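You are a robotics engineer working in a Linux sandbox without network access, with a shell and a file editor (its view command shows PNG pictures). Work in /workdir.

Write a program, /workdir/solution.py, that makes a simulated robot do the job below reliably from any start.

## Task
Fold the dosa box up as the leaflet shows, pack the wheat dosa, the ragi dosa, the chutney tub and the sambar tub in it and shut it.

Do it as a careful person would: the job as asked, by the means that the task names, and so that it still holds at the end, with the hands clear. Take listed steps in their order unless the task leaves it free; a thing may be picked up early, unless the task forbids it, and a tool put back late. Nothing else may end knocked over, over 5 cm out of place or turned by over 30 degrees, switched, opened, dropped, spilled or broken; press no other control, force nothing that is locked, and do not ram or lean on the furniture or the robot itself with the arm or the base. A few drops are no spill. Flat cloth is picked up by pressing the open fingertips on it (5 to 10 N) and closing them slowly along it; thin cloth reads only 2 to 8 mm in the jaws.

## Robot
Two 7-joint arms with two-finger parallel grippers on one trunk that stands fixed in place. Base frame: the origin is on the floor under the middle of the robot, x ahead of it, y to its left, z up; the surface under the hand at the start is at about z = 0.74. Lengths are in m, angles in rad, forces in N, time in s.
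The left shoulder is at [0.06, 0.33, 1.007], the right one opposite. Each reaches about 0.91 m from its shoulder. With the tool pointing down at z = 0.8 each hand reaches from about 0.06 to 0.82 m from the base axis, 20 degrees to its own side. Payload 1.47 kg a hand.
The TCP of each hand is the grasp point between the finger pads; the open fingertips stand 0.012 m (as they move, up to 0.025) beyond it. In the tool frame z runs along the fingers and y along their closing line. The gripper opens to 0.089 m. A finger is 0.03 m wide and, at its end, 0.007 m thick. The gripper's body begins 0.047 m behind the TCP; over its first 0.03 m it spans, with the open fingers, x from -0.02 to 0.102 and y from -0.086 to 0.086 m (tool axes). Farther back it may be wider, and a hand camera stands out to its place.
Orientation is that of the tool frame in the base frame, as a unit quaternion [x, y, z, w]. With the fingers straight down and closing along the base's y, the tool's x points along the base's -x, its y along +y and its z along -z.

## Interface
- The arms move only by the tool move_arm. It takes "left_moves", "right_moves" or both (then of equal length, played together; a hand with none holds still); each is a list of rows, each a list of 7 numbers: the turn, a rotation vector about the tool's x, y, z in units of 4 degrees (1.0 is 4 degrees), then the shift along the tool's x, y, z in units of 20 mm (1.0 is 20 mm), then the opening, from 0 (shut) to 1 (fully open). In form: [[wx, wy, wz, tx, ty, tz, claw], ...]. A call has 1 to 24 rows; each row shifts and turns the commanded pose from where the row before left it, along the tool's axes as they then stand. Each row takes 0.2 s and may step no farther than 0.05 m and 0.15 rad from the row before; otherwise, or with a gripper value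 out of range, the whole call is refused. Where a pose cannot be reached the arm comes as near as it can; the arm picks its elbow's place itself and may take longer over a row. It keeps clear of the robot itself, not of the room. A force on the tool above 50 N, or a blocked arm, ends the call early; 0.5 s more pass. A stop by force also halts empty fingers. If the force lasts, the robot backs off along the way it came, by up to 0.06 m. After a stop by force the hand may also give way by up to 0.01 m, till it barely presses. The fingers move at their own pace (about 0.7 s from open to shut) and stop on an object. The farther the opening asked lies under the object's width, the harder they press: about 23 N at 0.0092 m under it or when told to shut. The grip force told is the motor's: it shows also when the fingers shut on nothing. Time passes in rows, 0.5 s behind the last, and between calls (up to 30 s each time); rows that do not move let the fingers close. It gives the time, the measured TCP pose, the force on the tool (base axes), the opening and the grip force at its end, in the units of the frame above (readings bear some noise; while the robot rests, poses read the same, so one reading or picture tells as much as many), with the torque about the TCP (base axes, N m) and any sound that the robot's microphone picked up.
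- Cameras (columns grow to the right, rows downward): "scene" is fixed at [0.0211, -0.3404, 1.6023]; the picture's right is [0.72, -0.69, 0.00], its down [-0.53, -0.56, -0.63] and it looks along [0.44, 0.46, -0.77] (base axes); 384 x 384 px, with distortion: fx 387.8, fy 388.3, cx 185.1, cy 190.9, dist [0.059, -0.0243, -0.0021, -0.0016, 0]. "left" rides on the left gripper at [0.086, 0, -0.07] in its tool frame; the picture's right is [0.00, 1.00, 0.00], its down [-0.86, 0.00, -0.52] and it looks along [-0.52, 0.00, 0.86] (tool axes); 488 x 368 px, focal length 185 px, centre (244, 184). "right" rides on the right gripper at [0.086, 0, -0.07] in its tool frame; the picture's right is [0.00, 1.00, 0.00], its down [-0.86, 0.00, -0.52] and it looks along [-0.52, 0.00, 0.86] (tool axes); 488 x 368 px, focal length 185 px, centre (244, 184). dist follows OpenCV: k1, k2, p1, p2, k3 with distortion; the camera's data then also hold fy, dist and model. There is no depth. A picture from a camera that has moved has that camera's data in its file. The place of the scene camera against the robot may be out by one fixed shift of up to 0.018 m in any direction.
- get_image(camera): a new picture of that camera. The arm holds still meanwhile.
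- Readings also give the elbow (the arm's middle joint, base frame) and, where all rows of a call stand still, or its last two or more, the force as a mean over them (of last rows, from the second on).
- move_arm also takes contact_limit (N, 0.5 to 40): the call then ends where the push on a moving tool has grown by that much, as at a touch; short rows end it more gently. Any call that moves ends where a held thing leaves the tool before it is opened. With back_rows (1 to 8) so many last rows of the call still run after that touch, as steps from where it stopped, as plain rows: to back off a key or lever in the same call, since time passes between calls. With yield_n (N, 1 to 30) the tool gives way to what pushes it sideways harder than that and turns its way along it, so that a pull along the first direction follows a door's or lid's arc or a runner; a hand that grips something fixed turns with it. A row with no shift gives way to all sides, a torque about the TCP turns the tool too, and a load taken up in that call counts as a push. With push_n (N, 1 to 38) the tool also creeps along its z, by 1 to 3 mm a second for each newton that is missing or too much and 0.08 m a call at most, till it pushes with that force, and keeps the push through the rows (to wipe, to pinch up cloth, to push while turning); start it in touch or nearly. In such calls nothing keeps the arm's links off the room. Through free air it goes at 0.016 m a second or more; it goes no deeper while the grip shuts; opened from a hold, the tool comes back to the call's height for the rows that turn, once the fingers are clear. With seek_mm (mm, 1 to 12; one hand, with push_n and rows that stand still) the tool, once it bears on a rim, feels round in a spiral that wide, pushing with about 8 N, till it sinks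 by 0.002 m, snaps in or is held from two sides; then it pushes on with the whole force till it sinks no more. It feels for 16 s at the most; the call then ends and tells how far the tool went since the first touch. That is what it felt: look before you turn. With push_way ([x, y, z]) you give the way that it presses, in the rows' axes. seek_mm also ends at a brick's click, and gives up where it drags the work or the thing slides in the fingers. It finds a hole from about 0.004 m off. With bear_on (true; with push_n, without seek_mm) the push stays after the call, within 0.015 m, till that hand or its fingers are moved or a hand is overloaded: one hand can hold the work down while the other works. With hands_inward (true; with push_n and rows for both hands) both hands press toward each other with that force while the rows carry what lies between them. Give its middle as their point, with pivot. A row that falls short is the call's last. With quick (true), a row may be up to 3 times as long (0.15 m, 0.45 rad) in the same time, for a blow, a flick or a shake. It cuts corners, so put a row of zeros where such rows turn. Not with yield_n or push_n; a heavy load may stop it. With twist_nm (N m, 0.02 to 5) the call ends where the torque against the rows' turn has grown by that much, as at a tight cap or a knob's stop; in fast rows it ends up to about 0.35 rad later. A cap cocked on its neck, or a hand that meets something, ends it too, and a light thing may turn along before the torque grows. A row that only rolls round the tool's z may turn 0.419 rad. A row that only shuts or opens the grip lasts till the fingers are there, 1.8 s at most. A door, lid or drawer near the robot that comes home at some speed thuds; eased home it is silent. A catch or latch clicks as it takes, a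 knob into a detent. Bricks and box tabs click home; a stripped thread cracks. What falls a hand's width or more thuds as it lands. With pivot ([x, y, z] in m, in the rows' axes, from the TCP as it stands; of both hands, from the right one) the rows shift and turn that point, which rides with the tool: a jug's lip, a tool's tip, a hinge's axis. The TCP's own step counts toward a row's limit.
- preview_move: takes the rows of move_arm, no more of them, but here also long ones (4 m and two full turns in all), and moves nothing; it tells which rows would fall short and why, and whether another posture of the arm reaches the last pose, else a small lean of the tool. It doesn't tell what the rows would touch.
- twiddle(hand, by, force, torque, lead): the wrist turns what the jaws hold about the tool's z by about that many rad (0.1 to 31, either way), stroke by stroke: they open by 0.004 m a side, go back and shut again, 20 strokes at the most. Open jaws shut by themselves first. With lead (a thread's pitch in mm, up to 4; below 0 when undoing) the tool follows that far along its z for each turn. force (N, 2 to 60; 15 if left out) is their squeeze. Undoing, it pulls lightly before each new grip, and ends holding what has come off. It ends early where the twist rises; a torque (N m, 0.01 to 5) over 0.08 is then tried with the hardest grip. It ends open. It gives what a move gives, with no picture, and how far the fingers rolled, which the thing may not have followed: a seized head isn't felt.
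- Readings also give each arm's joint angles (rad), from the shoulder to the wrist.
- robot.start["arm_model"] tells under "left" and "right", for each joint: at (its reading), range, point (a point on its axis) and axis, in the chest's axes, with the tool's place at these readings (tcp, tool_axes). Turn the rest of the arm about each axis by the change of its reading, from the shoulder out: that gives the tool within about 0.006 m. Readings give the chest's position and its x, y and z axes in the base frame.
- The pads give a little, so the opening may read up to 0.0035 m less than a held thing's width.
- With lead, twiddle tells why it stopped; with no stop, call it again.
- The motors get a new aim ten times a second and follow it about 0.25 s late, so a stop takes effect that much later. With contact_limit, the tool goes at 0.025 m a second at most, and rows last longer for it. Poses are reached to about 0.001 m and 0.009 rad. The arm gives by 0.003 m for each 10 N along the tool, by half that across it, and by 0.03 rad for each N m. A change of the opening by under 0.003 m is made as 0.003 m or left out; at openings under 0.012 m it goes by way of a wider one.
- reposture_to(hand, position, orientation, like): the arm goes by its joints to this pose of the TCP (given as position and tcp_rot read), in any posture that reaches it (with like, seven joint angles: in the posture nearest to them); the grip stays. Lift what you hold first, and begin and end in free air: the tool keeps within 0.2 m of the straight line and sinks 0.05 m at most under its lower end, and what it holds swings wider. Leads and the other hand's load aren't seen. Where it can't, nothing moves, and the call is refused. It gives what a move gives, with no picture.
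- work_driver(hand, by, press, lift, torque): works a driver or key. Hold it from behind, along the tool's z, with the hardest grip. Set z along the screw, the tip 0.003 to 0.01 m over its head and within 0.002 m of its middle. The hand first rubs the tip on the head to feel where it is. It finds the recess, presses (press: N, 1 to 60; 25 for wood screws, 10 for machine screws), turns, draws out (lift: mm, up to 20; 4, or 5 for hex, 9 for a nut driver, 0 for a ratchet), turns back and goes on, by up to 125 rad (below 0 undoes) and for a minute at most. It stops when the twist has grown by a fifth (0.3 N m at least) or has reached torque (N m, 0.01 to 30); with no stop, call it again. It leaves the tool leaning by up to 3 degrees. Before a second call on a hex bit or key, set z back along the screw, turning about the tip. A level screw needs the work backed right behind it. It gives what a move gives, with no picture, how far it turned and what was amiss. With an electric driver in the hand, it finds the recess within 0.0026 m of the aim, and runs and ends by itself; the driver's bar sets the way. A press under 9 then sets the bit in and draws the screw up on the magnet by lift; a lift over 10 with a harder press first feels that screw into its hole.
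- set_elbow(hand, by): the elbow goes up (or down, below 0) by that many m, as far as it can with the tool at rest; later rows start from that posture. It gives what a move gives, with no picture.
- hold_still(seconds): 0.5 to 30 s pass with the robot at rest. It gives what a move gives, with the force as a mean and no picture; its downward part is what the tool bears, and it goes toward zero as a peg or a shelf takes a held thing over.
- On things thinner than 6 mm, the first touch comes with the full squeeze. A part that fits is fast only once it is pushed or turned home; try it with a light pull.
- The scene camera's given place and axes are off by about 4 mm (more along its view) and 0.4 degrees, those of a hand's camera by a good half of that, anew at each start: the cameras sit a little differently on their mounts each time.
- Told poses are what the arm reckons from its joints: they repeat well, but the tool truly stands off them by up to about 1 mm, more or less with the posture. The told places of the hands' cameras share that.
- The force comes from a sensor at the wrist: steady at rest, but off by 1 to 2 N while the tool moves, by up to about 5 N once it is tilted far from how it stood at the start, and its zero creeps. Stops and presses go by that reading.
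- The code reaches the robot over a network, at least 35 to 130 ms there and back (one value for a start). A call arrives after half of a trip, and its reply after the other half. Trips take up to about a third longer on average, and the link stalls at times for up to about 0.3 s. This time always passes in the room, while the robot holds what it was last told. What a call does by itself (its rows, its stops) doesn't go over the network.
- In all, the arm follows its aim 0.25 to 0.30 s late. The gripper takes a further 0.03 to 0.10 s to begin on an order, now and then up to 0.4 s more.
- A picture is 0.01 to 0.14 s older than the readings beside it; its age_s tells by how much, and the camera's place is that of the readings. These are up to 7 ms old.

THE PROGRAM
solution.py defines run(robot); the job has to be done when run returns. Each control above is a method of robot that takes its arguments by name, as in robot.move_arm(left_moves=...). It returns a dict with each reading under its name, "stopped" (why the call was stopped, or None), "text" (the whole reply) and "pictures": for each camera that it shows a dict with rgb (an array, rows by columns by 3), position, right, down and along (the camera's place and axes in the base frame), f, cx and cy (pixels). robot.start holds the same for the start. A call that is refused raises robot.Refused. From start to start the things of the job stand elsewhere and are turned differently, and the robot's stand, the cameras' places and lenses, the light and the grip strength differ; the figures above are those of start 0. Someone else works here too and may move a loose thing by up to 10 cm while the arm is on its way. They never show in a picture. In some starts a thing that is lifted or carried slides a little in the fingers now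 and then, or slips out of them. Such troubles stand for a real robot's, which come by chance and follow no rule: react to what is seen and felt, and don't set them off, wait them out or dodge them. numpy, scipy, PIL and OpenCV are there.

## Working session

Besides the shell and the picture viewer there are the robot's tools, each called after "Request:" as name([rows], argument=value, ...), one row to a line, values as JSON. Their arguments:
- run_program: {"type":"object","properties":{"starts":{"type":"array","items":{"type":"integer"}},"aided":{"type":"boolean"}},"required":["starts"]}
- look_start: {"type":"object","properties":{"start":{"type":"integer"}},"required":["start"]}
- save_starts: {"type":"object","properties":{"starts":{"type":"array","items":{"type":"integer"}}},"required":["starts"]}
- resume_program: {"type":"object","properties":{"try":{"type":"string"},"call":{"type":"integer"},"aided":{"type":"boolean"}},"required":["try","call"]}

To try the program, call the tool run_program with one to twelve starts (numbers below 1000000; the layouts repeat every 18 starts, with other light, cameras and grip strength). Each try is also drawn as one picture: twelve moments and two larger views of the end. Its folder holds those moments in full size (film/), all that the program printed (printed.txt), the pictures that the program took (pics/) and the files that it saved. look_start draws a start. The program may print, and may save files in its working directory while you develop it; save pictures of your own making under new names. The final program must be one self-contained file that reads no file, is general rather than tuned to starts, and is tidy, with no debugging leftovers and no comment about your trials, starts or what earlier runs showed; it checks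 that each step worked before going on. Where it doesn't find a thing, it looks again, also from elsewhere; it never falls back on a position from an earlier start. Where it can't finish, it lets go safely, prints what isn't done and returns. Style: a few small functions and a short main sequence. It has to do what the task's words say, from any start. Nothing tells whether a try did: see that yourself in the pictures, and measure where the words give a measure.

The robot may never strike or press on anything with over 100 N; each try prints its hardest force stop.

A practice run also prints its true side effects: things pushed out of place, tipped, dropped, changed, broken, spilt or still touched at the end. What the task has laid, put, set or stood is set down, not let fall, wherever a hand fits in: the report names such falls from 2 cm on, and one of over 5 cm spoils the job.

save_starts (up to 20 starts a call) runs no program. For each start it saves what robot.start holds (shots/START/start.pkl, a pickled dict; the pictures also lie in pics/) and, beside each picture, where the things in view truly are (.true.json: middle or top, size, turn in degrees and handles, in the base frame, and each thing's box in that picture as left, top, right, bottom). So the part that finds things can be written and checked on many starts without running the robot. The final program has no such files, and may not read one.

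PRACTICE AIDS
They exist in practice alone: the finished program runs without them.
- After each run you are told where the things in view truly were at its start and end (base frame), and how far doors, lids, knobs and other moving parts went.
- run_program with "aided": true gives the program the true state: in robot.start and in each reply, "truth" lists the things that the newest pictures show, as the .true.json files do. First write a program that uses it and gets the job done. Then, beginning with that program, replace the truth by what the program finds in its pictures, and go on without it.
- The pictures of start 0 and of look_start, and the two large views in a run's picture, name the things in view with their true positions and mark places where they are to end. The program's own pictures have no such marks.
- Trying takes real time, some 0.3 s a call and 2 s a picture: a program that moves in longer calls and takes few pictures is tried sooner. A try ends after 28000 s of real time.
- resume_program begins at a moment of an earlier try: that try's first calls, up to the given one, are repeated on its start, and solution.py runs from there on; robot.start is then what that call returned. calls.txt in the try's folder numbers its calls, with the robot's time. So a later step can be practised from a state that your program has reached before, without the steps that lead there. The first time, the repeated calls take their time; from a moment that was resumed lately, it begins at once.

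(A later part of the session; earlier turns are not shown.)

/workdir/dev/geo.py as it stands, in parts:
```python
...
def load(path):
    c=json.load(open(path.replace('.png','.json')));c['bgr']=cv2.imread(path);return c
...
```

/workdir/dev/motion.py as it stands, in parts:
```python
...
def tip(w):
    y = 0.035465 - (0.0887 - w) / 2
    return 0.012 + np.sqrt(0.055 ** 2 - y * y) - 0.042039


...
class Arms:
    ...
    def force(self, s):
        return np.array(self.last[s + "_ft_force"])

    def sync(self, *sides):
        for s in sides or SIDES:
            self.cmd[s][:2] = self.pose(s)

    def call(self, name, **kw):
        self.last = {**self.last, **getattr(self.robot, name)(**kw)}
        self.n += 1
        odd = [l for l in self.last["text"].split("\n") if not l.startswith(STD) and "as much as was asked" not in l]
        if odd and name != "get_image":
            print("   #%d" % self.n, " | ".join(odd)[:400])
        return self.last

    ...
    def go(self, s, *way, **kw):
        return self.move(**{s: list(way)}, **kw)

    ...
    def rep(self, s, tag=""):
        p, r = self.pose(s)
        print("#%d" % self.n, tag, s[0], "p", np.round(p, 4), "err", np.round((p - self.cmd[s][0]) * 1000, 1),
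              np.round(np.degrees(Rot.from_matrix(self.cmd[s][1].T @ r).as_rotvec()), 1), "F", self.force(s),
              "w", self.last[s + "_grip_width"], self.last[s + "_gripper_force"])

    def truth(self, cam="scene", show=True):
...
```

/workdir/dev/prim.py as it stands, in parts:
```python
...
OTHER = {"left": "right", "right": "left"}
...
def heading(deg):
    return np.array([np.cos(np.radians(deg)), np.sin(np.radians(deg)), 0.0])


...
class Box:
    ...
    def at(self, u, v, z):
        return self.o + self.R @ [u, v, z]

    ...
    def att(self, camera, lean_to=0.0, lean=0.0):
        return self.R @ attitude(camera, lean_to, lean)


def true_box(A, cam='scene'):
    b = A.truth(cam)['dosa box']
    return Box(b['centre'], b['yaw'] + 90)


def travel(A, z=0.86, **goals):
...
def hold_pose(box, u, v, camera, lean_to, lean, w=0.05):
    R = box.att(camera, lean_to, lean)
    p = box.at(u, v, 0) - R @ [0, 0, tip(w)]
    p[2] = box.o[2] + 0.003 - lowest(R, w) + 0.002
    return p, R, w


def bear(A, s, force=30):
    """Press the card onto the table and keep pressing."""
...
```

Request:
resume_program(try="runs/013_start0", call=74, aided=true)

```text
start 0: the program ran to its end; ended at 200 s after 40 calls; force stops 0; side effects: none; picture: runs/014_start0/film.png
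truly, at the start (base frame, m): dosa box middle [0.447, 0.21, 0.741], turned -105.0 degrees; wheat dosa middle [0.412, -0.051, 0.765], turned -161.0 degrees; dosa box inside top [0.448, 0.209, 0.743], turned -105.0 degrees; ragi dosa middle [0.431, -0.118, 0.765], turned -166.0 degrees; chutney tub middle [0.501, -0.195, 0.767], turned -164.0 degrees; sambar tub middle [0.414, -0.221, 0.767], turned -164.0 degrees; dosa box left back ear middle [0.586, 0.302, 0.741], turned to 0.0 degrees (shut 90.0, open 0.0); dosa box back wall middle [0.554, 0.181, 0.741], turned to -0.0 degrees (shut 90.0, open 0.0); dosa box left lid wing middle [0.688, 0.264, 0.741], turned to 0.0 degrees (shut 90.0, open 0.0); dosa box lid middle [0.656, 0.154, 0.741], turned to 0.0 degrees (shut 90.0, open 0.0); dosa box left side middle [0.479, 0.331, 0.741], turned to 0.0 degrees (shut 90.0, open 0.0); parts board middle [0.438, -0.141, 0.745], turned -164.0 degrees; dosa box right back ear middle [0.521, 0.06, 0.741], turned to 0.0 degrees (shut 90.0, open 0.0); dosa box lid flap middle [0.753, 0.127, 0.741], turned to 0.0 degrees (shut 90.0, open 0.0); dosa box right lid wing middle [0.629, 0.041, 0.741], turned to 0.0 degrees (shut 90.0, open 0.0); dosa box right side middle [0.414, 0.088, 0.741], turned to 0.0 degrees (shut 90.0, open 0.0)
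truly, at the end (base frame, m): dosa box middle [0.46, 0.213, 0.742], turned -105.0 degrees; wheat dosa middle [0.412, -0.051, 0.765], turned -161.0 degrees; dosa box inside top [0.462, 0.212, 0.743], turned -105.0 degrees; ragi dosa middle [0.431, -0.118, 0.765], turned -166.0 degrees; chutney tub middle [0.501, -0.195, 0.767], turned -164.0 degrees; sambar tub middle [0.414, -0.221, 0.767], turned -164.0 degrees; dosa box left side middle [0.487, 0.315, 0.765], turned to 79.9 degrees (shut 90.0, open 0.0); dosa box left back ear middle [0.571, 0.267, 0.769], turned to 67.8 degrees (shut 90.0, open 0.0); dosa box front wall middle [0.353, 0.241, 0.742], turned to 0.0 degrees (shut 90.0, open 0.0); dosa box left front ear middle [0.389, 0.314, 0.77], turned to 66.6 degrees (shut 90.0, open 0.0); dosa box right front ear middle [0.349, 0.161, 0.769], turned to 67.4 degrees (shut 90.0, open 0.0); dosa box wall top middle [0.327, 0.248, 0.742], turned to 0.0 degrees (shut 90.0, open 0.0); dosa box inner wall middle [0.301, 0.255, 0.742], turned to -0.0 degrees (shut 90.0, open 0.0); dosa box back wall middle [0.567, 0.184, 0.742], turned to -0.0 degrees (shut 90.0, open 0.0); dosa box right side middle [0.433, 0.111, 0.765], turned to 81.1 degrees (shut 90.0, open 0.0); dosa box right back ear middle [0.53, 0.11, 0.769], turned to 65.7 degrees (shut 90.0, open 0.0)
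truly, parts that move: dosa box left back ear turns from 90 (shut) to 0 (open) degrees: 0 at the start, -7.9 to 118.8 on the way, 67.8 at the end; dosa box back wall turns from 90 (shut) to 0 (open) degrees: -0 at the start, -0 to -0 on the way, -0 at the end; dosa box left lid wing turns from 90 (shut) to 0 (open) degrees: 0 at the start, 0 to 0 on the way, 0 at the end; dosa box lid turns from 90 (shut) to 0 (open) degrees: 0 at the start, 0 to 0 on the way, 0 at the end; dosa box left side turns from 90 (shut) to 0 (open) degrees: 0 at the start, 0 to 138.3 on the way, 79.9 at the end; dosa box right back ear turns from 90 (shut) to 0 (open) degrees: 0 at the start, -7.2 to 118.5 on the way, 65.7 at the end; dosa box lid flap turns from 90 (shut) to 0 (open) degrees: 0 at the start, 0 to 0 on the way, 0 at the end; dosa box right lid wing turns from 90 (shut) to 0 (open) degrees: 0 at the start, 0 to 0 on the way, 0 at the end
67 rs=81
#21 up r [-97.   -0.2  93.9] [ 0.   0.  -0.3] w 30.7 other [ 0.1 -0.4  0.5] 
   truth ([0.46, 0.213, 0.742], -105.0, 0) lbe=68 lfe=67 ls=80 rbe=66 rfe=67 rs=81
#23 over 20 r [-80.8   0.1  92.1] [ 0.1 -0.2 -0.3] w 30.7 other [ 0.1 -0.4  0.4] 
   truth ([0.46, 0.213, 0.742], -105.0, 0) lbe=68 lfe=67 ls=80 rbe=66 rfe=67 rs=81
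   #25 right hand out of reach, approached as far as the arm can: row 4 (row 4: the arm would meet the other arm; short by 0.004 m and 0.0 rad)
#25 over 45 r [-68.1  -0.1  84.4] [ 0.1 -0.2 -0.1] w 30.7 other [ 0.2 -0.3  0.5] 
   truth ([0.46, 0.213, 0.742], -105.0, 0) lbe=68 lfe=67 ls=80 rbe=66 rfe=67 rs=81
   #27 right hand out of reach, approached as far as the arm can: row 1 (row 1: the arm would meet the other arm; short by 0.005 m and 0.0 rad)
#27 over 70 r [-68.3  -0.1  84.5] [ 0.2 -0.1 -0.2] w 30.7 other [-0.2 -0.4  0.6] 
   truth ([0.46, 0.213, 0.742], -105.0, 0) lbe=68 lfe=67 ls=80 rbe=66 rfe=67 rs=81
   #29 right hand out of reach, approached as far as the arm can: row 1 (row 1: the arm would meet the other arm; short by 0.004 m and 0.0 rad)
#29 over 90 r [-68.6  -0.1  83.3] [-0.1 -0.3  0. ] w 30.7 other [ 0.1 -0.2  0.5] 
   truth ([0.46, 0.213, 0.742], -105.0, 0) lbe=68 lfe=67 ls=80 rbe=66 rfe=67 rs=81
   #31 right hand out of reach, approached as far as the arm can: row 1 (row 1: the arm would meet the other arm; short by 0.005 m and 0.0 rad)
#31 down 90 r [-68.6  -0.1  83.5] [ 0.1 -0.3 -0.2] w 30.7 other [ 0.1 -0.2  0.5] 
   truth ([0.46, 0.213, 0.742], -105.0, 0) lbe=68 lfe=67 ls=80 rbe=66 rfe=67 rs=81
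   #33 right hand out of reach, approached as far as the arm can: row 1 (row 1: the arm would meet the other arm; short by 0.005 m and 0.0 rad)
#33 down 110 r [-68.6  -0.1  83.5] [-0.1 -0.3 -0.3] w 30.7 other [ 0.1 -0.2  0.6] 
   truth ([0.46, 0.213, 0.742], -105.0, 0) lbe=68 lfe=67 ls=80 rbe=66 rfe=67 rs=81
   #35 right hand out of reach, approached as far as the arm can: row 1 (row 1: the arm would meet the other arm; short by 0.005 m and 0.0 rad)
#35 down 130 r [-68.6  -0.1  83.4] [ 0.1 -0.2 -0.3] w 30.7 other [-0.1 -0.   0.5] 
   truth ([0.46, 0.213, 0.742], -105.0, 0) lbe=68 lfe=67 ls=80 rbe=66 rfe=67 rs=81
   #38 right hand out of reach, approached as far as the arm can: row 1 (row 1: the arm would meet the other arm; short by 0.013 m and 0.0 rad)
   truth ([0.46, 0.213, 0.742], -105.0, 0) lbe=68 lfe=67 ls=80 rbe=66 rfe=67 rs=81
   truth ([0.46, 0.213, 0.742], -105.0, 0) lbe=68 lfe=67 ls=80 rbe=66 rfe=67 rs=81
```

```bash
cd /workdir; head -22 runs/014_start0/printed.txt | cut -c1-260
```

```text
   truth ([0.453, 0.215, 0.742], -105.0, 0) lbe=68 lfe=67 ls=80 rbe=66 rfe=68 rs=81
   #4 stopped in row 24 (right hand): the arm was blocked; the commanded pose is now the measured one
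[-0.304, 0.155, 0.414, 2.154, 0.134, 0.974, 0.798] [0.881, 0.574, 0.278, 1.548, -0.127, 1.019, -0.12] [0.155, 0.3382, 1.2891] [0.1769, -0.1651, 1.225]
   bear left [ 0.  -0.2  0.4]
#13 edge r [-199.1    0.3    0.4] [-0.1 -0.  -0.2] w 30.7 other [ 0.1 -0.2  0.4] 
#14 arc 28 r [-166.1    0.5   48.5] [ 0.2 -0.4 -0.3] w 30.7 other [ 0.1 -0.3  0.6] 
#17 edge r [-196.6   -0.6    1.6] [-0.1 -0.1 -0.2] w 30.7 other [ 0.3 -0.2  0.5] 
#18 arc 30 r [-164.2   -0.1   41.9] [ 0.2 -0.4  0. ] w 30.7 other [ 0.1 -0.4  0.5] 
#19 arc 52 r [-119.8   -0.3   71. ] [ 0.3 -0.  -0.4] w 30.7 other [ 0.  -0.4  0.5] 
   truth ([0.46, 0.213, 0.742], -105.0, 0) lbe=68 lfe=67 ls=80 rbe=66 rfe=67 rs=81
#21 up r [-97.   -0.2  93.9] [ 0.   0.  -0.3] w 30.7 other [ 0.1 -0.4  0.5] 
   truth ([0.46, 0.213, 0.742], -105.0, 0) lbe=68 lfe=67 ls=80 rbe=66 rfe=67 rs=81
#23 over 20 r [-80.8   0.1  92.1] [ 0.1 -0.2 -0.3] w 30.7 other [ 0.1 -0.4  0.4] 
   truth ([0.46, 0.213, 0.742], -105.0, 0) lbe=68 lfe=67 ls=80 rbe=66 rfe=67 rs=81
   #25 right hand out of reach, approached as far as the arm can: row 4 (row 4: the arm would meet the other arm; short by 0.004 m and 0.0 rad)
#25 over 45 r [-68.1  -0.1  84.4] [ 0.1 -0.2 -0.1] w 30.7 other [ 0.2 -0.3  0.5] 
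   truth ([0.46, 0.213, 0.742], -105.0, 0) lbe=68 lfe=67 ls=80 rbe=66 rfe=67 rs=81
   #27 right hand out of reach, approached as far as the arm can: row 1 (row 1: the arm would meet the other arm; short by 0.005 m and 0.0 rad)
#27 over 70 r [-68.3  -0.1  84.5] [ 0.2 -0.1 -0.2] w 30.7 other [-0.2 -0.4  0.6] 
   truth ([0.46, 0.213, 0.742], -105.0, 0) lbe=68 lfe=67 ls=80 rbe=66 rfe=67 rs=81
   #29 right hand out of reach, approached as far as the arm can: row 1 (row 1: the arm would meet the other arm; short by 0.004 m and 0.0 rad)
#29 over 90 r [-68.6  -0.1  83.3] [-0.1 -0.3  0. ] w 30.7 other [ 0.1 -0.2  0.5] 
```

View /workdir/runs/014_start0/film.png

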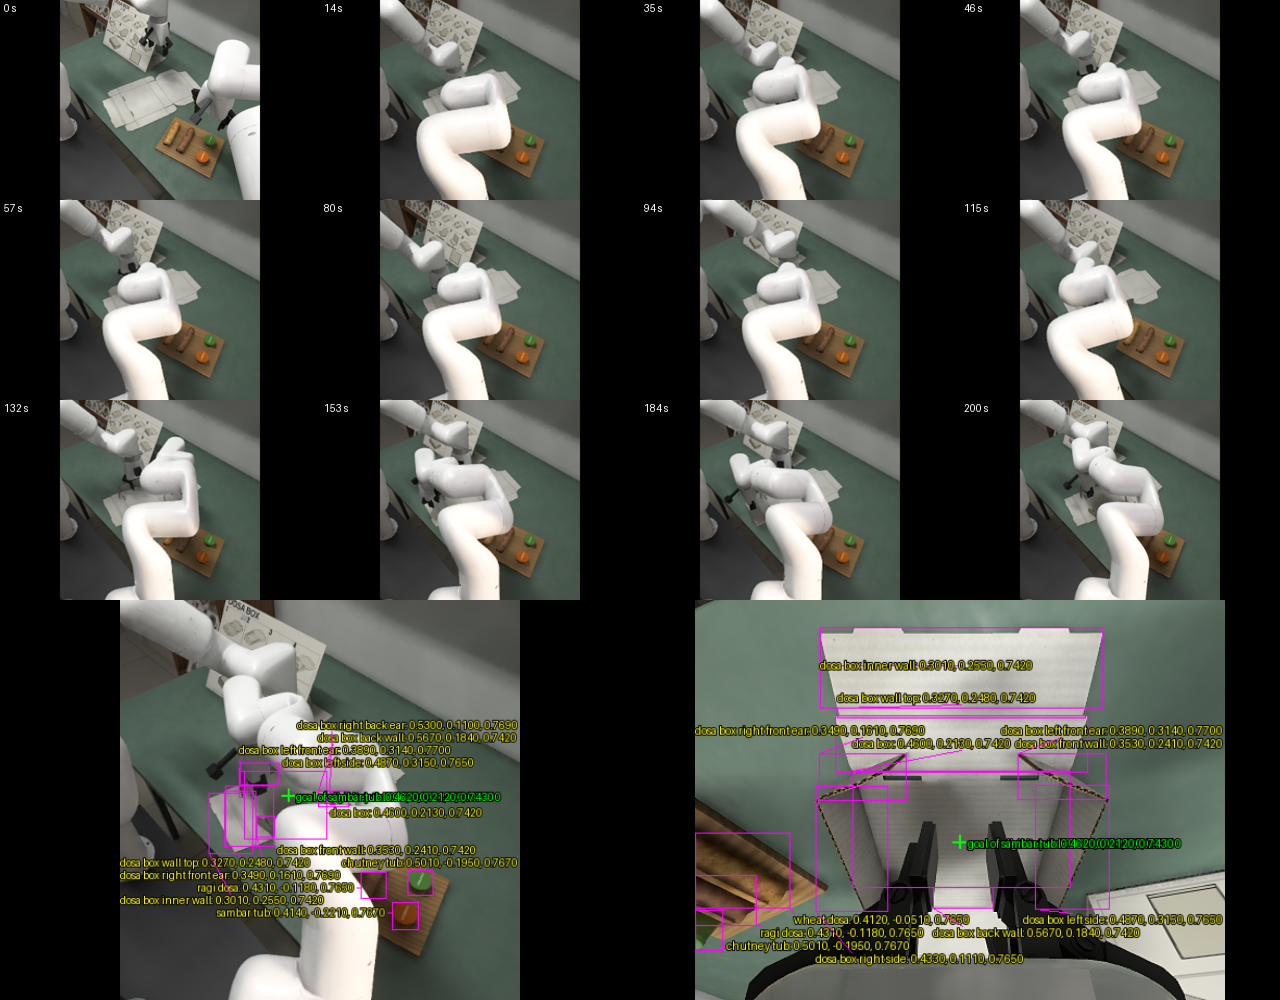

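```bash
cd /workdir; python3 - <<'E'
import pickle,numpy as np
st=pickle.load(open('shots/0/start.pkl','rb'))
m=st['arm_model']
print(m.keys())
for s in ('left','right'):
    print(s, type(m[s]), m[s].keys() if isinstance(m[s],dict) else '')
    print(m[s])
print([k for k in st if k!='pictures'])
print(st['text'])
E
sed -n 74,84p runs/014_start0/calls.txt; ls runs/014_start0/film
```

```text
dict_keys(['left', 'right'])
left <class 'dict'> dict_keys(['at', 'range', 'point', 'axis', 'slides', 'tcp', 'tool_axes'])
{'at': [-0.42953, 0.28292, 0.68906, 1.69, -0.18815, 1.23604, -2.83738], 'range': [[-3.05433, 3.05433], [-2.02458, 2.05949], [-3.05433, 3.05433], [-0.05236, 3.15905], [-3.05433, 3.05433], [-1.65806, 3.10669], [-3.05433, 3.05433]], 'point': [[0.06, 0.33, 0.0], [0.06, 0.33, 0.0], [0.1344, 0.364, 0.2814], [0.1836, 0.3499, 0.27], [0.5207, 0.26, 0.2296], [0.5207, 0.26, 0.2296], [0.5932, 0.2373, 0.1326]], 'axis': [[0.0, 0.0, -1.0], [-0.4164, 0.9092, 0.0], [-0.2538, -0.1162, -0.9603], [0.2337, 0.956, -0.1774], [-0.9018, 0.2813, 0.3281], [0.2976, 0.9547, -0.0008], [-0.0001, 0.0009, 1.0]], 'slides': [False, False, False, False, False, False, False], 'tcp': [0.5932, 0.2372, -0.0172], 'tool_axes': [[-1.0, -0.002, -0.0001], [-0.002, 1.0, -0.0009], [0.0001, -0.0009, -1.0]]}
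right <class 'dict'> dict_keys(['at', 'range', 'point', 'axis', 'slides', 'tcp', 'tool_axes'])
{'at': [1.41686, -0.50056, -0.85451, 2.15112, -0.38013, 1.35123, -2.42793], 'range': [[-3.05433, 3.05433], [-2.02458, 2.05949], [-3.05433, 3.05433], [-0.05236, 3.15905], [-3.05433, 3.05433], [-1.65806, 3.10669], [-3.05433, 3.05433]], 'point': [[0.06, -0.33, 0.0], [0.06, -0.33, 0.0], [0.0385, -0.4689, 0.2571], [0.0822, -0.4451, 0.2736], [0.3655, -0.2376, 0.2694], [0.3655, -0.2376, 0.2694], [0.4229, -0.1878, 0.1724]], 'axis': [[0.0, 0.0, 1.0], [-0.9882, 0.1533, 0.0], [-0.0735, -0.4742, 0.8773], [-0.5474, 0.7546, 0.3619], [0.7375, 0.6393, -0.2175], [-0.6551, 0.7556, -0.0002], [0.0004, 0.0001, -1.0]], 'slides': [False, False, False, False, False, False, False], 'tcp': [0.423, -0.1878, 0.0226], 'tool_axes': [[-1.0, -0.0006, -0.0004], [-0.0006, 1.0, 0.0001], [0.0004, 0.0001, -1.0]]}
['stopped', 'text', 'time', 'left_position', 'left_tcp_rot', 'left_ft_force', 'left_ft_torque', 'left_grip_width', 'left_gripper_force', 'left_joint angles', 'left_elbow', 'right_position', 'right_tcp_rot', 'right_ft_force', 'right_ft_torque', 'right_grip_width', 'right_gripper_force', 'right_joint angles', 'right_elbow', 'chest position', 'chest axes', 'arm_model']
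time: 0.0
left_position: [0.5933, 0.2374, 0.9898]
left_tcp_rot: [-0.001, 1.0, 0.0, 0.0]
left_ft_force: [0.0, 0.0, 0.0]
left_ft_torque: [0.0, 0.0, 0.0]
left_grip_width: 0.0887
left_gripper_force: 0.0
left_joint angles: [-0.429, 0.283, 0.689, 1.689, -0.188, 1.236, -2.838]
left_elbow: [0.1831, 0.3499, 1.277]
right_position: [0.4231, -0.1877, 1.0297]
right_tcp_rot: [-0.001, 1.0, 0.0, 0.0]
right_ft_force: [0.0, 0.0, 0.0]
right_ft_torque: [0.0, 0.0, 0.0]
right_grip_width: 0.0887
right_gripper_force: 0.1
right_joint angles: [1.417, -0.501, -0.855, 2.15, -0.38, 1.351, -2.428]
right_elbow: [0.0821, -0.445, 1.281]
chest position: [-0.0001, 0.0001, 1.0069]
chest axes: [[1.0, 0.0004, 0.0], [-0.0004, 1.0, 0.0], [0.0, 0.0, 1.0]]
74 133.0 s get_image
75 133.0 s get_image
76 134.1 s move_arm
77 135.0 s move_arm
78 140.9 s move_arm
79 141.9 s move_arm
80 147.3 s move_arm
81 152.8 s move_arm
82 158.2 s move_arm
83 163.6 s move_arm
84 169.0 s move_arm
00_0s.png
01_14s.png
02_35s.png
03_46s.png
04_57s.png
05_80s.png
06_94s.png
07_115s.png
08_132s.png
09_153s.png
10_184s.png
11_200s.png
```

```bash
cd /workdir
cat >> dev/prim.py <<'E'


BACK = 0.0055


class Jaws:
    """Poses of a hand whose jaws close across a crease: r runs outward from the crease, z up from the table."""

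    def __init__(self, box, hinge, out, camera):
        self.box, self.hinge, self.out, self.camera = box, np.array(hinge, float), out, camera
        self.e = box.R @ heading(out)
        self.dz = 0.0

    def pose(self, r, z, w, tilt, inner, back=False):
        R = self.box.att(self.camera, self.out, tilt)
        y = np.sign(self.e @ R[:, 1]) * (-1 if inner else 1) * (w / 2 + BACK * back)
        return self.box.at(*self.hinge, z + self.dz) + r * self.e - R @ [0, y, tip(w)], R, w

    def on(self, pivot, radius, deg, w, tilt, inner):
        """A fingertip on the outer face of a panel that stands at this angle about the pivot (r, z)."""
        a = np.radians(deg)
        r, z = pivot + radius * np.array([np.cos(a), np.sin(a)]) + 0.0015 * np.array([np.sin(a), -np.cos(a)])
        return self.pose(r, z, w, tilt, inner, back=(deg < 180 - tilt) == inner)


def jrep(A, s, J, tag):
    p, R = A.pose(s)
    w = A.last[s + '_grip_width']
    pts = sorted(([(q - J.box.at(*J.hinge, 0)) @ J.e, q[2] - J.box.o[2]] for q in (p + R @ [0, k * w / 2, tip(w)] for k in (-1, 1))), reverse=True)
    f = A.force(s)
    print('#%d' % A.n, tag, 'out', np.round(np.array(pts[0]) * 1000, 1), 'in', np.round(np.array(pts[1]) * 1000, 1), 'F r,z %.1f %.1f' % (f @ J.e, f[2]),
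          'grip', A.last[s + '_gripper_force'], 'other', np.round(J.box.R.T @ A.force(OTHER[s]), 1))


def pad_lift(A, s, J, length, force, angles, w=0.06, tilt=6):
    P = lambda r, z: J.pose(length + r, z, w, tilt, False)
    A.go(s, P(0.009, -0.004), step=0.001, contact_limit=3)
    J.dz += (A.pose(s)[0] - P(0.009, 0)[0])[2]
    print('dz', J.dz)
    A.sync(s)
    A.go(s, P(0.009, 0.0002), P(0.003, 0.0002))
    way = list(A.cmd[s][1].T @ -J.e)
    A.go(s, (), (), push_n=force, push_way=way); jrep(A, s, J, 'edge')
    J.hinge += ((A.pose(s)[0] - P(0, 0)[0]) @ J.e) * heading(J.out)[:2]
    p0 = A.cmd[s][0]
    radial = lambda a: J.e * np.cos(np.radians(a)) + Z * np.sin(np.radians(a))
    for a, b in zip(angles, angles[1:]):
        A.go(s, *[(p0 + length * (radial(t) - J.e),) for t in np.linspace(a, b, 7)[1:]], push_n=force, push_way=way); jrep(A, s, J, 'arc %d' % b)
    A.sync(s)
E
cat > dev/t10.py <<'E'

def run(robot):
    A = Arms(robot)
    box = true_box(A, 'left')
    s, h = 'left', 'right'
    J = Jaws(box, (-0.0865, 0.02), 180, 90)
    L = 0.1015
    print(travel(A, 0.87, **{h: hold_pose(box, 0.04, -0.04, -90, -90, 10, 0.04), s: J.pose(L + 0.009, 0.005, 0.06, 6, False)}))
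    print(A.last['left_joint angles'], A.last['right_joint angles'], A.last['left_elbow'], A.last['right_elbow'])
    bear(A, h)
    pad_lift(A, s, J, L, 7, (0, 15, 35, 55))
    A.truth(h)
    H0, H1, H2 = np.array([0, 0.0015]), np.array([0, 0.0495]), np.array([-0.007, 0.0495])
    A.go(s, *[J.on(H0, 0.092, a, 0.06, 6, False) for a in (65, 78, 90)], step=0.01)
    A.call('hold_still', seconds=3); jrep(A, s, J, 'up'); A.truth(h)
    J.hinge[1] = 0.04
    A.go(s, J.on(H0, 0.092, 70, 0.06, 6, False), J.pose(0.1, 0.11, 0.06, 6, False), J.pose(0.095, 0.11, 0.055, 12, True), J.on(H0, 0.092, 35, 0.055, 12, True), step=0.02); A.sync(s); A.truth(h)
    A.go(s, *[J.on(H0, 0.092, a, 0.055, 12, True) for a in (50, 65, 78, 90)], (), step=0.01); jrep(A, s, J, 'up'); A.truth(h)
    for a in (110, 135, 160, 180):
        A.go(s, J.on(H1, 0.044, a, 0.055, 12, True), (), step=0.005); jrep(A, s, J, 'over %d' % a); A.truth(h)
    for a in (195, 210, 225, 240, 255, 270):
        gap = np.interp(a, (180, 225), (0.006, 0))
        w = 0.007 + 0.038 * np.cos(np.radians(a - 180)) + 0.0015 * np.sin(np.radians(a - 180)) + 0.0015 + gap
        A.go(s, J.on(H2, 0.038, a, w, np.interp(a, (180, 240), (12, 0)), True), (), (), step=0.004); jrep(A, s, J, 'down %d' % a); A.truth(h)
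    A.go(s, (None, None, 0.005), (), ()); jrep(A, s, J, 'squeeze'); A.truth(h)
    A.go(s, (None, None, 0.04), (), (), ()); A.truth(h)
    A.go(s, (A.cmd[s][0] + 0.1 * Z,)); A.truth(h); A.truth(s)
E
cat dev/motion.py dev/prim.py dev/t10.py > solution.py
```

```text
(no output)
```

Request:
resume_program(try="runs/013_start0", call=74, aided=true)

```text
start 0: the program ran to its end; ended at 182 s after 45 calls; force stops 0; side effects: dosa box is still touched; picture: runs/015_start0/film.png
truly, at the start (base frame, m): dosa box middle [0.447, 0.21, 0.741], turned -105.0 degrees; wheat dosa middle [0.412, -0.051, 0.765], turned -161.0 degrees; dosa box inside top [0.448, 0.209, 0.743], turned -105.0 degrees; ragi dosa middle [0.431, -0.118, 0.765], turned -166.0 degrees; chutney tub middle [0.501, -0.195, 0.767], turned -164.0 degrees; sambar tub middle [0.414, -0.221, 0.767], turned -164.0 degrees; dosa box left back ear middle [0.586, 0.302, 0.741], turned to 0.0 degrees (shut 90.0, open 0.0); dosa box back wall middle [0.554, 0.181, 0.741], turned to -0.0 degrees (shut 90.0, open 0.0); dosa box left lid wing middle [0.688, 0.264, 0.741], turned to 0.0 degrees (shut 90.0, open 0.0); dosa box lid middle [0.656, 0.154, 0.741], turned to 0.0 degrees (shut 90.0, open 0.0); dosa box left side middle [0.479, 0.331, 0.741], turned to 0.0 degrees (shut 90.0, open 0.0); parts board middle [0.438, -0.141, 0.745], turned -164.0 degrees; dosa box right back ear middle [0.521, 0.06, 0.741], turned to 0.0 degrees (shut 90.0, open 0.0); dosa box lid flap middle [0.753, 0.127, 0.741], turned to 0.0 degrees (shut 90.0, open 0.0); dosa box right lid wing middle [0.629, 0.041, 0.741], turned to 0.0 degrees (shut 90.0, open 0.0); dosa box right side middle [0.414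, 0.088, 0.741], turned to 0.0 degrees (shut 90.0, open 0.0)
truly, at the end (base frame, m): dosa box middle [0.455, 0.217, 0.741], turned -105.0 degrees; wheat dosa middle [0.412, -0.051, 0.765], turned -161.0 degrees; dosa box inside top [0.456, 0.217, 0.743], turned -105.0 degrees; ragi dosa middle [0.431, -0.118, 0.765], turned -166.0 degrees; chutney tub middle [0.501, -0.195, 0.767], turned -164.0 degrees; sambar tub middle [0.414, -0.221, 0.767], turned -164.0 degrees; dosa box right back ear middle [0.526, 0.115, 0.769], turned to 65.7 degrees (shut 90.0, open 0.0); dosa box right side middle [0.428, 0.116, 0.765], turned to 81.1 degrees (shut 90.0, open 0.0); dosa box back wall middle [0.562, 0.189, 0.741], turned to 0.0 degrees (shut 90.0, open 0.0); dosa box left front ear middle [0.381, 0.319, 0.769], turned to 61.1 degrees (shut 90.0, open 0.0); dosa box left back ear middle [0.565, 0.272, 0.769], turned to 67.9 degrees (shut 90.0, open 0.0); dosa box right front ear middle [0.344, 0.165, 0.769], turned to 67.5 degrees (shut 90.0, open 0.0); dosa box front wall middle [0.348, 0.245, 0.742], turned to 0.0 degrees (shut 90.0, open 0.0); dosa box wall top middle [0.321, 0.252, 0.742], turned to -0.0 degrees (shut 90.0, open 0.0); dosa box left side middle [0.481, 0.319, 0.765], turned to 81.0 degrees (shut 90.0, open 0.0); dosa box inner wall middle [0.295, 0.259, 0.742], turned to -0.0 degrees (shut 90.0, open 0.0)
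truly, parts that move: dosa box left back ear turns from 90 (shut) to 0 (open) degrees: 0 at the start, 0 to 67.9 on the way, 67.9 at the end; dosa box back wall turns from 90 (shut) to 0 (open) degrees: -0 at the start, -0 to -0 on the way, 0 at the end; dosa box left lid wing turns from 90 (shut) to 0 (open) degrees: 0 at the start, 0 to 0 on the way, 0 at the end; dosa box lid turns from 90 (shut) to 0 (open) degrees: 0 at the start, 0 to 0 on the way, 0 at the end; dosa box left side turns from 90 (shut) to 0 (open) degrees: 0 at the start, 0 to 81.2 on the way, 81 at the end; dosa box right back ear turns from 90 (shut) to 0 (open) degrees: 0 at the start, 0 to 65.7 on the way, 65.7 at the end; dosa box lid flap turns from 90 (shut) to 0 (open) degrees: 0 at the start, 0 to 0 on the way, 0 at the end; dosa box right lid wing turns from 90 (shut) to 0 (open) degrees: 0 at the start, 0 to 0 on the way, 0 at the end
s end (1 is at the shoulder); short by 0.011 m and 0.0 rad)
   truth ([0.454, 0.217, 0.741], -105.0, 0) lbe=68 lfe=67 ls=80 rbe=66 rfe=68 rs=81
#17 up out [61.3 81.3] in [ 6.1 92.7] F r,z -0.2 0.1 grip 0.2 other [-3.9 -6.  30.1]
   truth ([0.454, 0.217, 0.741], -105.0, 0) lbe=68 lfe=67 ls=80 rbe=66 rfe=68 rs=81
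#19 over 110 out [46.4 79.6] in [-8.8 91. ] F r,z -0.0 0.3 grip 0.0 other [-4.  -5.9 29.9]
   truth ([0.454, 0.217, 0.741], -105.0, 0) lbe=68 lfe=67 ls=80 rbe=66 rfe=68 rs=81
#21 over 135 out [29.9 69.8] in [-25.4  81.2] F r,z 0.1 0.4 grip 0.1 other [-4.  -5.9 30.1]
   truth ([0.454, 0.217, 0.741], -105.0, 0) lbe=68 lfe=67 ls=80 rbe=66 rfe=68 rs=81
#23 over 160 out [19.5 54.4] in [-35.8  65.8] F r,z 0.2 0.4 grip 0.0 other [-3.7 -5.6 29.9]
   truth ([0.454, 0.217, 0.741], -105.0, 0) lbe=68 lfe=67 ls=80 rbe=66 rfe=68 rs=81
#25 over 180 out [ 9.1 40.3] in [-43.4  51.1] F r,z 0.3 0.3 grip 0.1 other [-3.7 -5.5 29.9]
   truth ([0.454, 0.217, 0.741], -105.0, 0) lbe=68 lfe=66 ls=81 rbe=66 rfe=68 rs=81
#27 down 195 out [ 4.5 34. ] in [-44.4  41.8] F r,z -0.1 0.4 grip 0.0 other [-3.6 -5.6 30. ]
   truth ([0.454, 0.217, 0.741], -105.0, 0) lbe=68 lfe=66 ls=81 rbe=66 rfe=68 rs=81
#29 down 210 out [ 2.9 27.8] in [-40.8  32.5] F r,z -0.0 0.5 grip 0.0 other [-3.6 -5.3 29.8]
   truth ([0.454, 0.217, 0.741], -105.0, 0) lbe=68 lfe=66 ls=81 rbe=66 rfe=68 rs=81
#31 down 225 out [ 0.8 23.3] in [-35.1  25.2] F r,z -0.2 0.4 grip 0.1 other [-3.4 -5.5 29.7]
   truth ([0.454, 0.217, 0.741], -105.0, 0) lbe=68 lfe=66 ls=81 rbe=66 rfe=68 rs=81
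#33 down 240 out [ 1.2 18.3] in [-27.6  18.4] F r,z -0.2 0.2 grip 0.1 other [-3.5 -5.3 29.6]
   truth ([0.454, 0.217, 0.741], -105.0, 0) lbe=68 lfe=66 ls=81 rbe=66 rfe=68 rs=81
#35 down 255 out [ 1.1 14.3] in [-18.4  14.2] F r,z 0.2 0.5 grip 0.0 other [-3.8 -5.7 30.9]
   truth ([0.455, 0.217, 0.741], -105.0, 0) lbe=68 lfe=66 ls=81 rbe=66 rfe=68 rs=81
#37 down 270 out [ 1.2 12.7] in [-9.3 12.6] F r,z -0.1 0.6 grip 0.1 other [-3.8 -5.6 30.8]
   truth ([0.455, 0.217, 0.741], -105.0, 0) lbe=68 lfe=66 ls=81 rbe=66 rfe=68 rs=81
#39 squeeze out [-1.8 12.1] in [-6.1 12. ] F r,z 0.1 0.6 grip 0.0 other [-3.6 -5.3 30.7]
   truth ([0.455, 0.217, 0.741], -105.0, 0) lbe=68 lfe=66 ls=81 rbe=66 rfe=68 rs=81
   truth ([0.455, 0.217, 0.741], -105.0, 0) lbe=68 lfe=62 ls=81 rbe=66 rfe=68 rs=81
   truth ([0.455, 0.217, 0.741], -105.0, 0) lbe=68 lfe=61 ls=81 rbe=66 rfe=68 rs=81
   truth ([0.455, 0.217, 0.741], -105.0, 0) lbe=68 lfe=61 ls=81 rbe=66 rfe=68 rs=81
```

```bash
cd /workdir; head -18 runs/015_start0/printed.txt | cut -c1-260; python3 -c "
import cv2,numpy as np,glob
fs=sorted(glob.glob('runs/015_start0/film/*.png'))[-4:]
ims=[cv2.resize(cv2.imread(f),(576,576)) for f in fs]
cv2.imwrite('/tmp/a.png',np.vstack([np.hstack(ims[i:i+2]) for i in range(0,len(ims),2)]))
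"
```

```text
   truth ([0.453, 0.215, 0.742], -105.0, 0) lbe=68 lfe=67 ls=80 rbe=66 rfe=68 rs=81
None
[-0.058, -0.379, 0.471, 3.119, 0.548, 0.304, 1.18] [1.07, 0.761, -0.271, 1.6, 0.414, 0.681, 2.412] [-0.003, 0.3021, 1.297] [0.1866, -0.1272, 1.1841]
   bear right [-1.9 -3.  12.9]
dz 0.0007313978171991087
#7 edge out [99.5  1.6] in [39.3  7.6] F r,z 2.3 5.0 grip 1.9 other [-4.9 -8.3 31.3]
#8 arc 15 out [81.4 27.2] in [22.2 33.5] F r,z -0.4 0.2 grip 0.0 other [-4.5 -7.9 31.1]
#9 arc 35 out [48.4 58.6] in [-10.7  64.9] F r,z -0.3 0.3 grip 0.1 other [-4.5 -7.5 30.8]
#10 arc 55 out [ 5.8 83.2] in [-53.4  89.5] F r,z 0.1 0.3 grip 0.0 other [-4.4 -7.5 31. ]
   truth ([0.453, 0.216, 0.741], -105.0, 0) lbe=68 lfe=67 ls=80 rbe=66 rfe=68 rs=81
#13 up out [ 1.  94.5] in [-58.1 100.8] F r,z -0.1 0.3 grip 0.1 other [-4.  -6.7 30.5]
   truth ([0.454, 0.216, 0.741], -105.0, 0) lbe=68 lfe=67 ls=80 rbe=66 rfe=68 rs=81
   #15 left hand out of reach, approached as far as the arm can: row 12 (row 12: joint 2, 4 at its end (1 is at the shoulder); short by 0.011 m and 0.0 rad)
   truth ([0.454, 0.217, 0.741], -105.0, 0) lbe=68 lfe=67 ls=80 rbe=66 rfe=68 rs=81
#17 up out [61.3 81.3] in [ 6.1 92.7] F r,z -0.2 0.1 grip 0.2 other [-3.9 -6.  30.1]
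   truth ([0.454, 0.217, 0.741], -105.0, 0) lbe=68 lfe=67 ls=80 rbe=66 rfe=68 rs=81
#19 over 110 out [46.4 79.6] in [-8.8 91. ] F r,z -0.0 0.3 grip 0.0 other [-4.  -5.9 29.9]
   truth ([0.454, 0.217, 0.741], -105.0, 0) lbe=68 lfe=67 ls=80 rbe=66 rfe=68 rs=81
```

View /tmp/a.png

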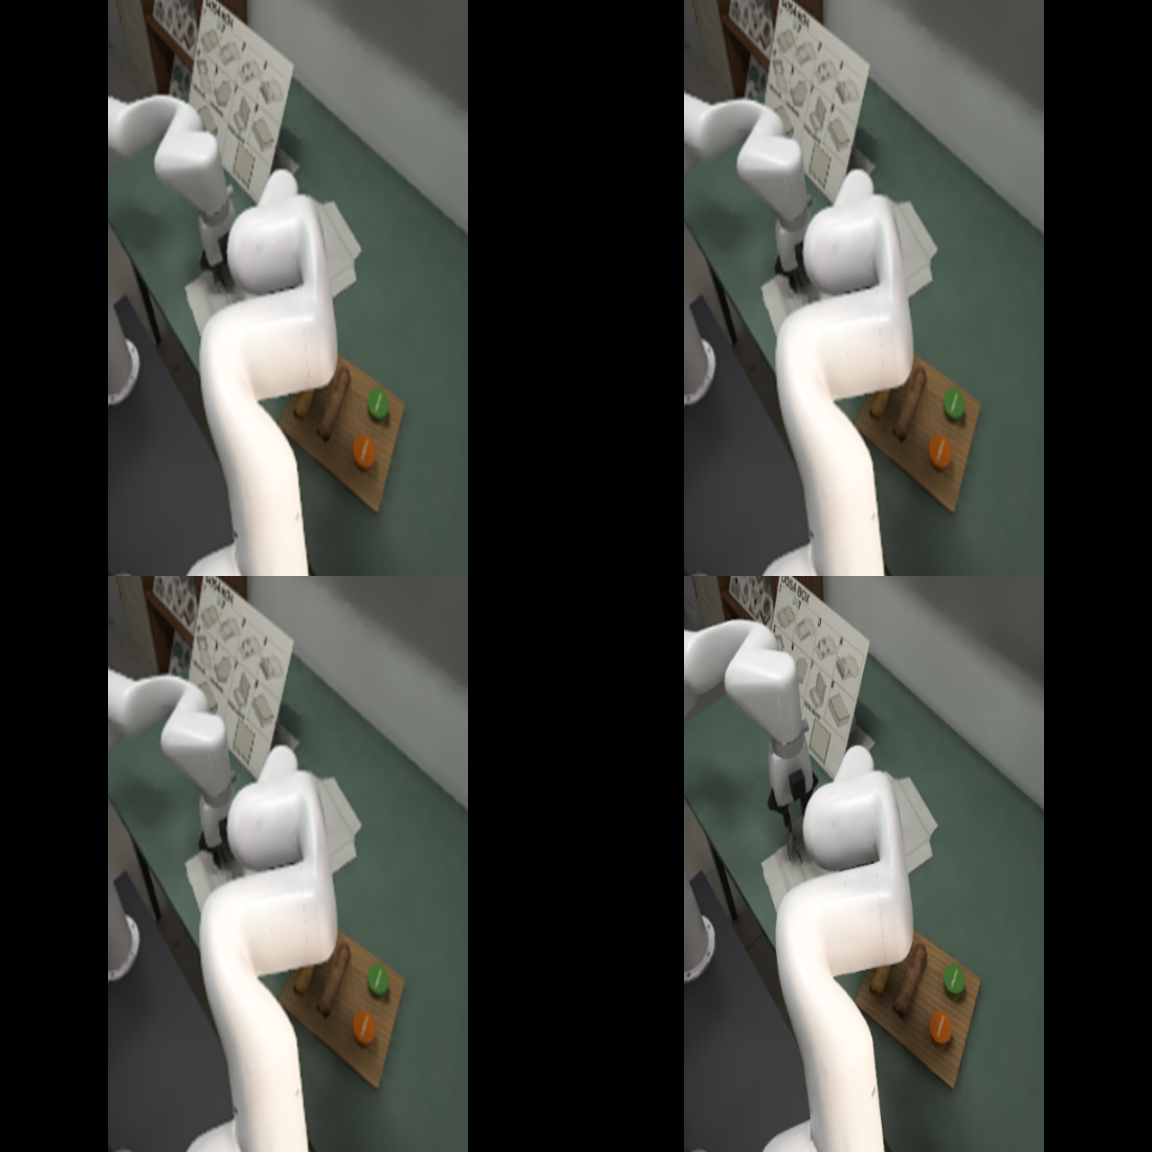

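```bash
cd /workdir
python3 - <<'E'
import json,glob,collections
c=collections.Counter()
for f in glob.glob('shots/*/pics/*.true.json'):
    t=json.load(open(f)); t=t['things'] if isinstance(t,dict) else t
    for x in t: c[x['name']]+=1
print(c)
E
python3 - <<'E'
s=open('/workdir/dev/prim.py').read()
i=s.index('def pad_lift')
s=s[:i]+'''def back_lift(A, s, J, length, force, angles):
    P = lambda r, z: J.pose(length + r, z, 0, 0, True, True)
    A.go(s, P(0.009, -0.004), step=0.001, contact_limit=3)
    J.dz += (A.pose(s)[0] - P(0.009, 0)[0])[2]
    print('dz', J.dz)
    A.sync(s)
    A.go(s, P(0.009, 0.0002), P(0.003, 0.0002))
    way = list(A.cmd[s][1].T @ -J.e)
    A.go(s, (), (), push_n=force, push_way=way); jrep(A, s, J, 'edge')
    J.hinge += ((A.pose(s)[0] - P(0, 0)[0]) @ J.e) * heading(J.out)[:2]
    p0 = A.cmd[s][0]
    radial = lambda a: J.e * np.cos(np.radians(a)) + Z * np.sin(np.radians(a))
    for a, b in zip(angles, angles[1:]):
        A.go(s, *[(p0 + length * (radial(t) - J.e),) for t in np.linspace(a, b, 7)[1:]], push_n=force, push_way=way); jrep(A, s, J, 'arc %d' % b)
        assert A.force(s) @ J.e > 2
    A.sync(s)


def slide(A, s, box, goal, g, u=0.0):
    """Pinch the side wall g and slide the box to the goal."""
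    P = lambda b, z, w: (b.at(u, g * 0.1015, z) + tip(0) * Z, b.att(g * 90 - 90), w)
    travel(A, 0.87, **{s: P(box, 0.02, 0.035)})
    A.go(s, (None, None, 0.0015)); A.rep(s, 'pinch')
    A.go(s, P(goal, 0.02, 0.0015), (), step=0.015); A.rep(s, 'moved')
    A.go(s, (None, None, 0.03))
    A.go(s, P(goal, 0.09, 0.03))
'''
open('/workdir/dev/prim.py','w').write(s)
s=open('/workdir/dev/t10.py').read()
i=s.index("    s, h = 'left'");j=s.index("    A.call('hold_still', seconds=3)")
k=s.index("    for a in (110")
s=s[:i]+'''    s, h = 'left', 'right'
    A.go(h, (box.at(0, -0.14, 0.14),))
    slide(A, s, box, Box(box.at(0.05, -0.02, 0), box.yaw), 1)
    box = true_box(A, 'left')
    J = Jaws(box, (-0.0865, 0.015), 180, 90)
    L = 0.1015
    print(travel(A, 0.87, **{h: hold_pose(box, 0.04, -0.04, -90, -90, 10, 0.04), s: J.pose(L + 0.009, 0.005, 0, 0, True, True)}))
    print(A.last['left_joint angles'], A.last['right_joint angles'], A.last['left_elbow'], A.last['right_elbow'])
    bear(A, h)
    back_lift(A, s, J, L, 9, (0, 15, 35, 55))
    A.truth(h)
    H0, H1, H2 = np.array([0, 0.0015]), np.array([0, 0.0495]), np.array([-0.007, 0.0495])
    A.go(s, *[J.on(H0, 0.095, a, 0, t, True) for a, t in ((65, 6), (78, 12), (90, 12))], step=0.01)
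    A.go(s, J.on(H0, 0.093, 90, 0.055, 12, True), (), step=0.003); jrep(A, s, J, 'up'); A.truth(h)
'''+s[k:]
open('/workdir/dev/t10.py','w').write(s)
E
cat dev/motion.py dev/prim.py dev/t10.py > solution.py
```

```text
Counter({'dosa box': 54, 'wheat dosa': 54, 'dosa box inside': 54, 'ragi dosa': 54, 'chutney tub': 54, 'sambar tub': 54, 'dosa box right side': 54, 'dosa box back wall': 54, 'dosa box left side': 54, 'dosa box front wall': 51, 'dosa box wall top': 48, 'dosa box right back ear': 48, 'dosa box inner wall': 45, 'dosa box right front ear': 42, 'parts board': 42, 'dosa box left front ear': 39, 'dosa box left back ear': 27, 'dosa box lid': 15, 'dosa box left lid wing': 9, 'dosa box right lid wing': 9, 'dosa box lid flap': 3})
```

Request:
resume_program(try="runs/013_start0", call=74, aided=true)

```text
start 0: the program crashed; ended at 156 s after 16 calls; force stops 0; side effects: dosa box is still touched; picture: runs/016_start0/film.png
truly, at the start (base frame, m): dosa box middle [0.447, 0.21, 0.741], turned -105.0 degrees; wheat dosa middle [0.412, -0.051, 0.765], turned -161.0 degrees; dosa box inside top [0.448, 0.209, 0.743], turned -105.0 degrees; ragi dosa middle [0.431, -0.118, 0.765], turned -166.0 degrees; chutney tub middle [0.501, -0.195, 0.767], turned -164.0 degrees; sambar tub middle [0.414, -0.221, 0.767], turned -164.0 degrees; dosa box left back ear middle [0.586, 0.302, 0.741], turned to 0.0 degrees (shut 90.0, open 0.0); dosa box back wall middle [0.554, 0.181, 0.741], turned to -0.0 degrees (shut 90.0, open 0.0); dosa box left lid wing middle [0.688, 0.264, 0.741], turned to 0.0 degrees (shut 90.0, open 0.0); dosa box lid middle [0.656, 0.154, 0.741], turned to 0.0 degrees (shut 90.0, open 0.0); dosa box left side middle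 [0.479, 0.331, 0.741], turned to 0.0 degrees (shut 90.0, open 0.0); parts board middle [0.438, -0.141, 0.745], turned -164.0 degrees; dosa box right back ear middle [0.521, 0.06, 0.741], turned to 0.0 degrees (shut 90.0, open 0.0); dosa box lid flap middle [0.753, 0.127, 0.741], turned to 0.0 degrees (shut 90.0, open 0.0); dosa box right lid wing middle [0.629, 0.041, 0.741], turned to 0.0 degrees (shut 90.0, open 0.0); dosa box right side middle [0.414, 0.088, 0.741], turned to 0.0 degrees (shut 90.0, open 0.0)
truly, at the end (base frame, m): dosa box middle [0.496, 0.183, 0.741], turned -105.0 degrees; wheat dosa middle [0.412, -0.051, 0.765], turned -161.0 degrees; dosa box inside top [0.498, 0.183, 0.743], turned -105.0 degrees; ragi dosa middle [0.431, -0.118, 0.765], turned -166.0 degrees; chutney tub middle [0.501, -0.195, 0.767], turned -164.0 degrees; sambar tub middle [0.414, -0.221, 0.767], turned -164.0 degrees; dosa box inner wall middle [0.337, 0.226, 0.742], turned to -0.0 degrees (shut 90.0, open 0.0); dosa box wall top middle [0.362, 0.219, 0.742], turned to -0.0 degrees (shut 90.0, open 0.0); dosa box right back ear middle [0.566, 0.08, 0.769], turned to 65.7 degrees (shut 90.0, open 0.0); dosa box right side middle [0.469, 0.081, 0.765], turned to 80.9 degrees (shut 90.0, open 0.0); dosa box front wall middle [0.389, 0.212, 0.742], turned to 0.0 degrees (shut 90.0, open 0.0); dosa box back wall middle [0.603, 0.154, 0.741], turned to 0.0 degrees (shut 90.0, open 0.0); dosa box left front ear middle [0.425, 0.283, 0.769], turned to 66.6 degrees (shut 90.0, open 0.0); dosa box right front ear middle [0.384, 0.132, 0.769], turned to 67.4 degrees (shut 90.0, open 0.0); dosa box left back ear middle [0.607, 0.236, 0.769], turned to 67.8 degrees (shut 90.0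, open 0.0); dosa box left side middle [0.523, 0.284, 0.765], turned to 81.3 degrees (shut 90.0, open 0.0)
truly, parts that move: dosa box left back ear turns from 90 (shut) to 0 (open) degrees: 0 at the start, 0 to 67.9 on the way, 67.8 at the end; dosa box back wall turns from 90 (shut) to 0 (open) degrees: -0 at the start, -0.1 to -0 on the way, 0 at the end; dosa box left lid wing turns from 90 (shut) to 0 (open) degrees: 0 at the start, 0 to 0 on the way, 0 at the end; dosa box lid turns from 90 (shut) to 0 (open) degrees: 0 at the start, 0 to 0 on the way, 0 at the end; dosa box left side turns from 90 (shut) to 0 (open) degrees: 0 at the start, 0 to 90.3 on the way, 81.3 at the end; dosa box right back ear turns from 90 (shut) to 0 (open) degrees: 0 at the start, 0 to 65.7 on the way, 65.7 at the end; dosa box lid flap turns from 90 (shut) to 0 (open) degrees: 0 at the start, 0 to 0 on the way, 0 at the end; dosa box right lid wing turns from 90 (shut) to 0 (open) degrees: 0 at the start, 0 to 0 on the way, 0 at the end
   truth ([0.453, 0.215, 0.742], -105.0, 0) lbe=68 lfe=67 ls=80 rbe=66 rfe=68 rs=81
#5 pinch l p [0.4789 0.3129 0.7846] err [-0.3 -0.1  0.1] [0. 0. 0.] F [ 0.1 -0.3  0.4] w 0.0028 20.2
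#6 moved l p [0.5218 0.2807 0.7847] err [-0.6 -0.1  0.2] [-0.4 -0.2  0.1] F [ 0.4 -0.1  0.5] w 0.0028 20.1
   truth ([0.495, 0.182, 0.742], -105.0, 0) lbe=68 lfe=67 ls=81 rbe=66 rfe=67 rs=81
None
[-0.22, -0.297, 0.67, 2.983, 0.463, 0.436, 1.316] [0.983, 0.775, -0.274, 1.569, 0.431, 0.702, 2.314] [0.0222, 0.288, 1.2989] [0.2059, -0.1372, 1.1809]
   bear right [-3.  -3.2 13.5]
dz 6.141001112891509e-05
#15 edge out [104.1   2.1] in [104.1   2.1] F r,z 5.4 8.9 grip 17.5 other [-5.  -7.9 30.8]
#16 arc 15 out [85.1 26.7] in [85.1 26.7] F r,z -0.2 0.1 grip 18.0 other [-5.4 -7.7 31.3]
Traceback (most recent call last):
  File "solution.py", line 385, in run
    back_lift(A, s, J, L, 9, (0, 15, 35, 55))
    ~~~~~~~~~^^^^^^^^^^^^^^^^^^^^^^^^^^^^^^^^
  File "solution.py", line 360, in back_lift
    assert A.force(s) @ J.e > 2
           ^^^^^^^^^^^^^^^^^^^^
AssertionError
```

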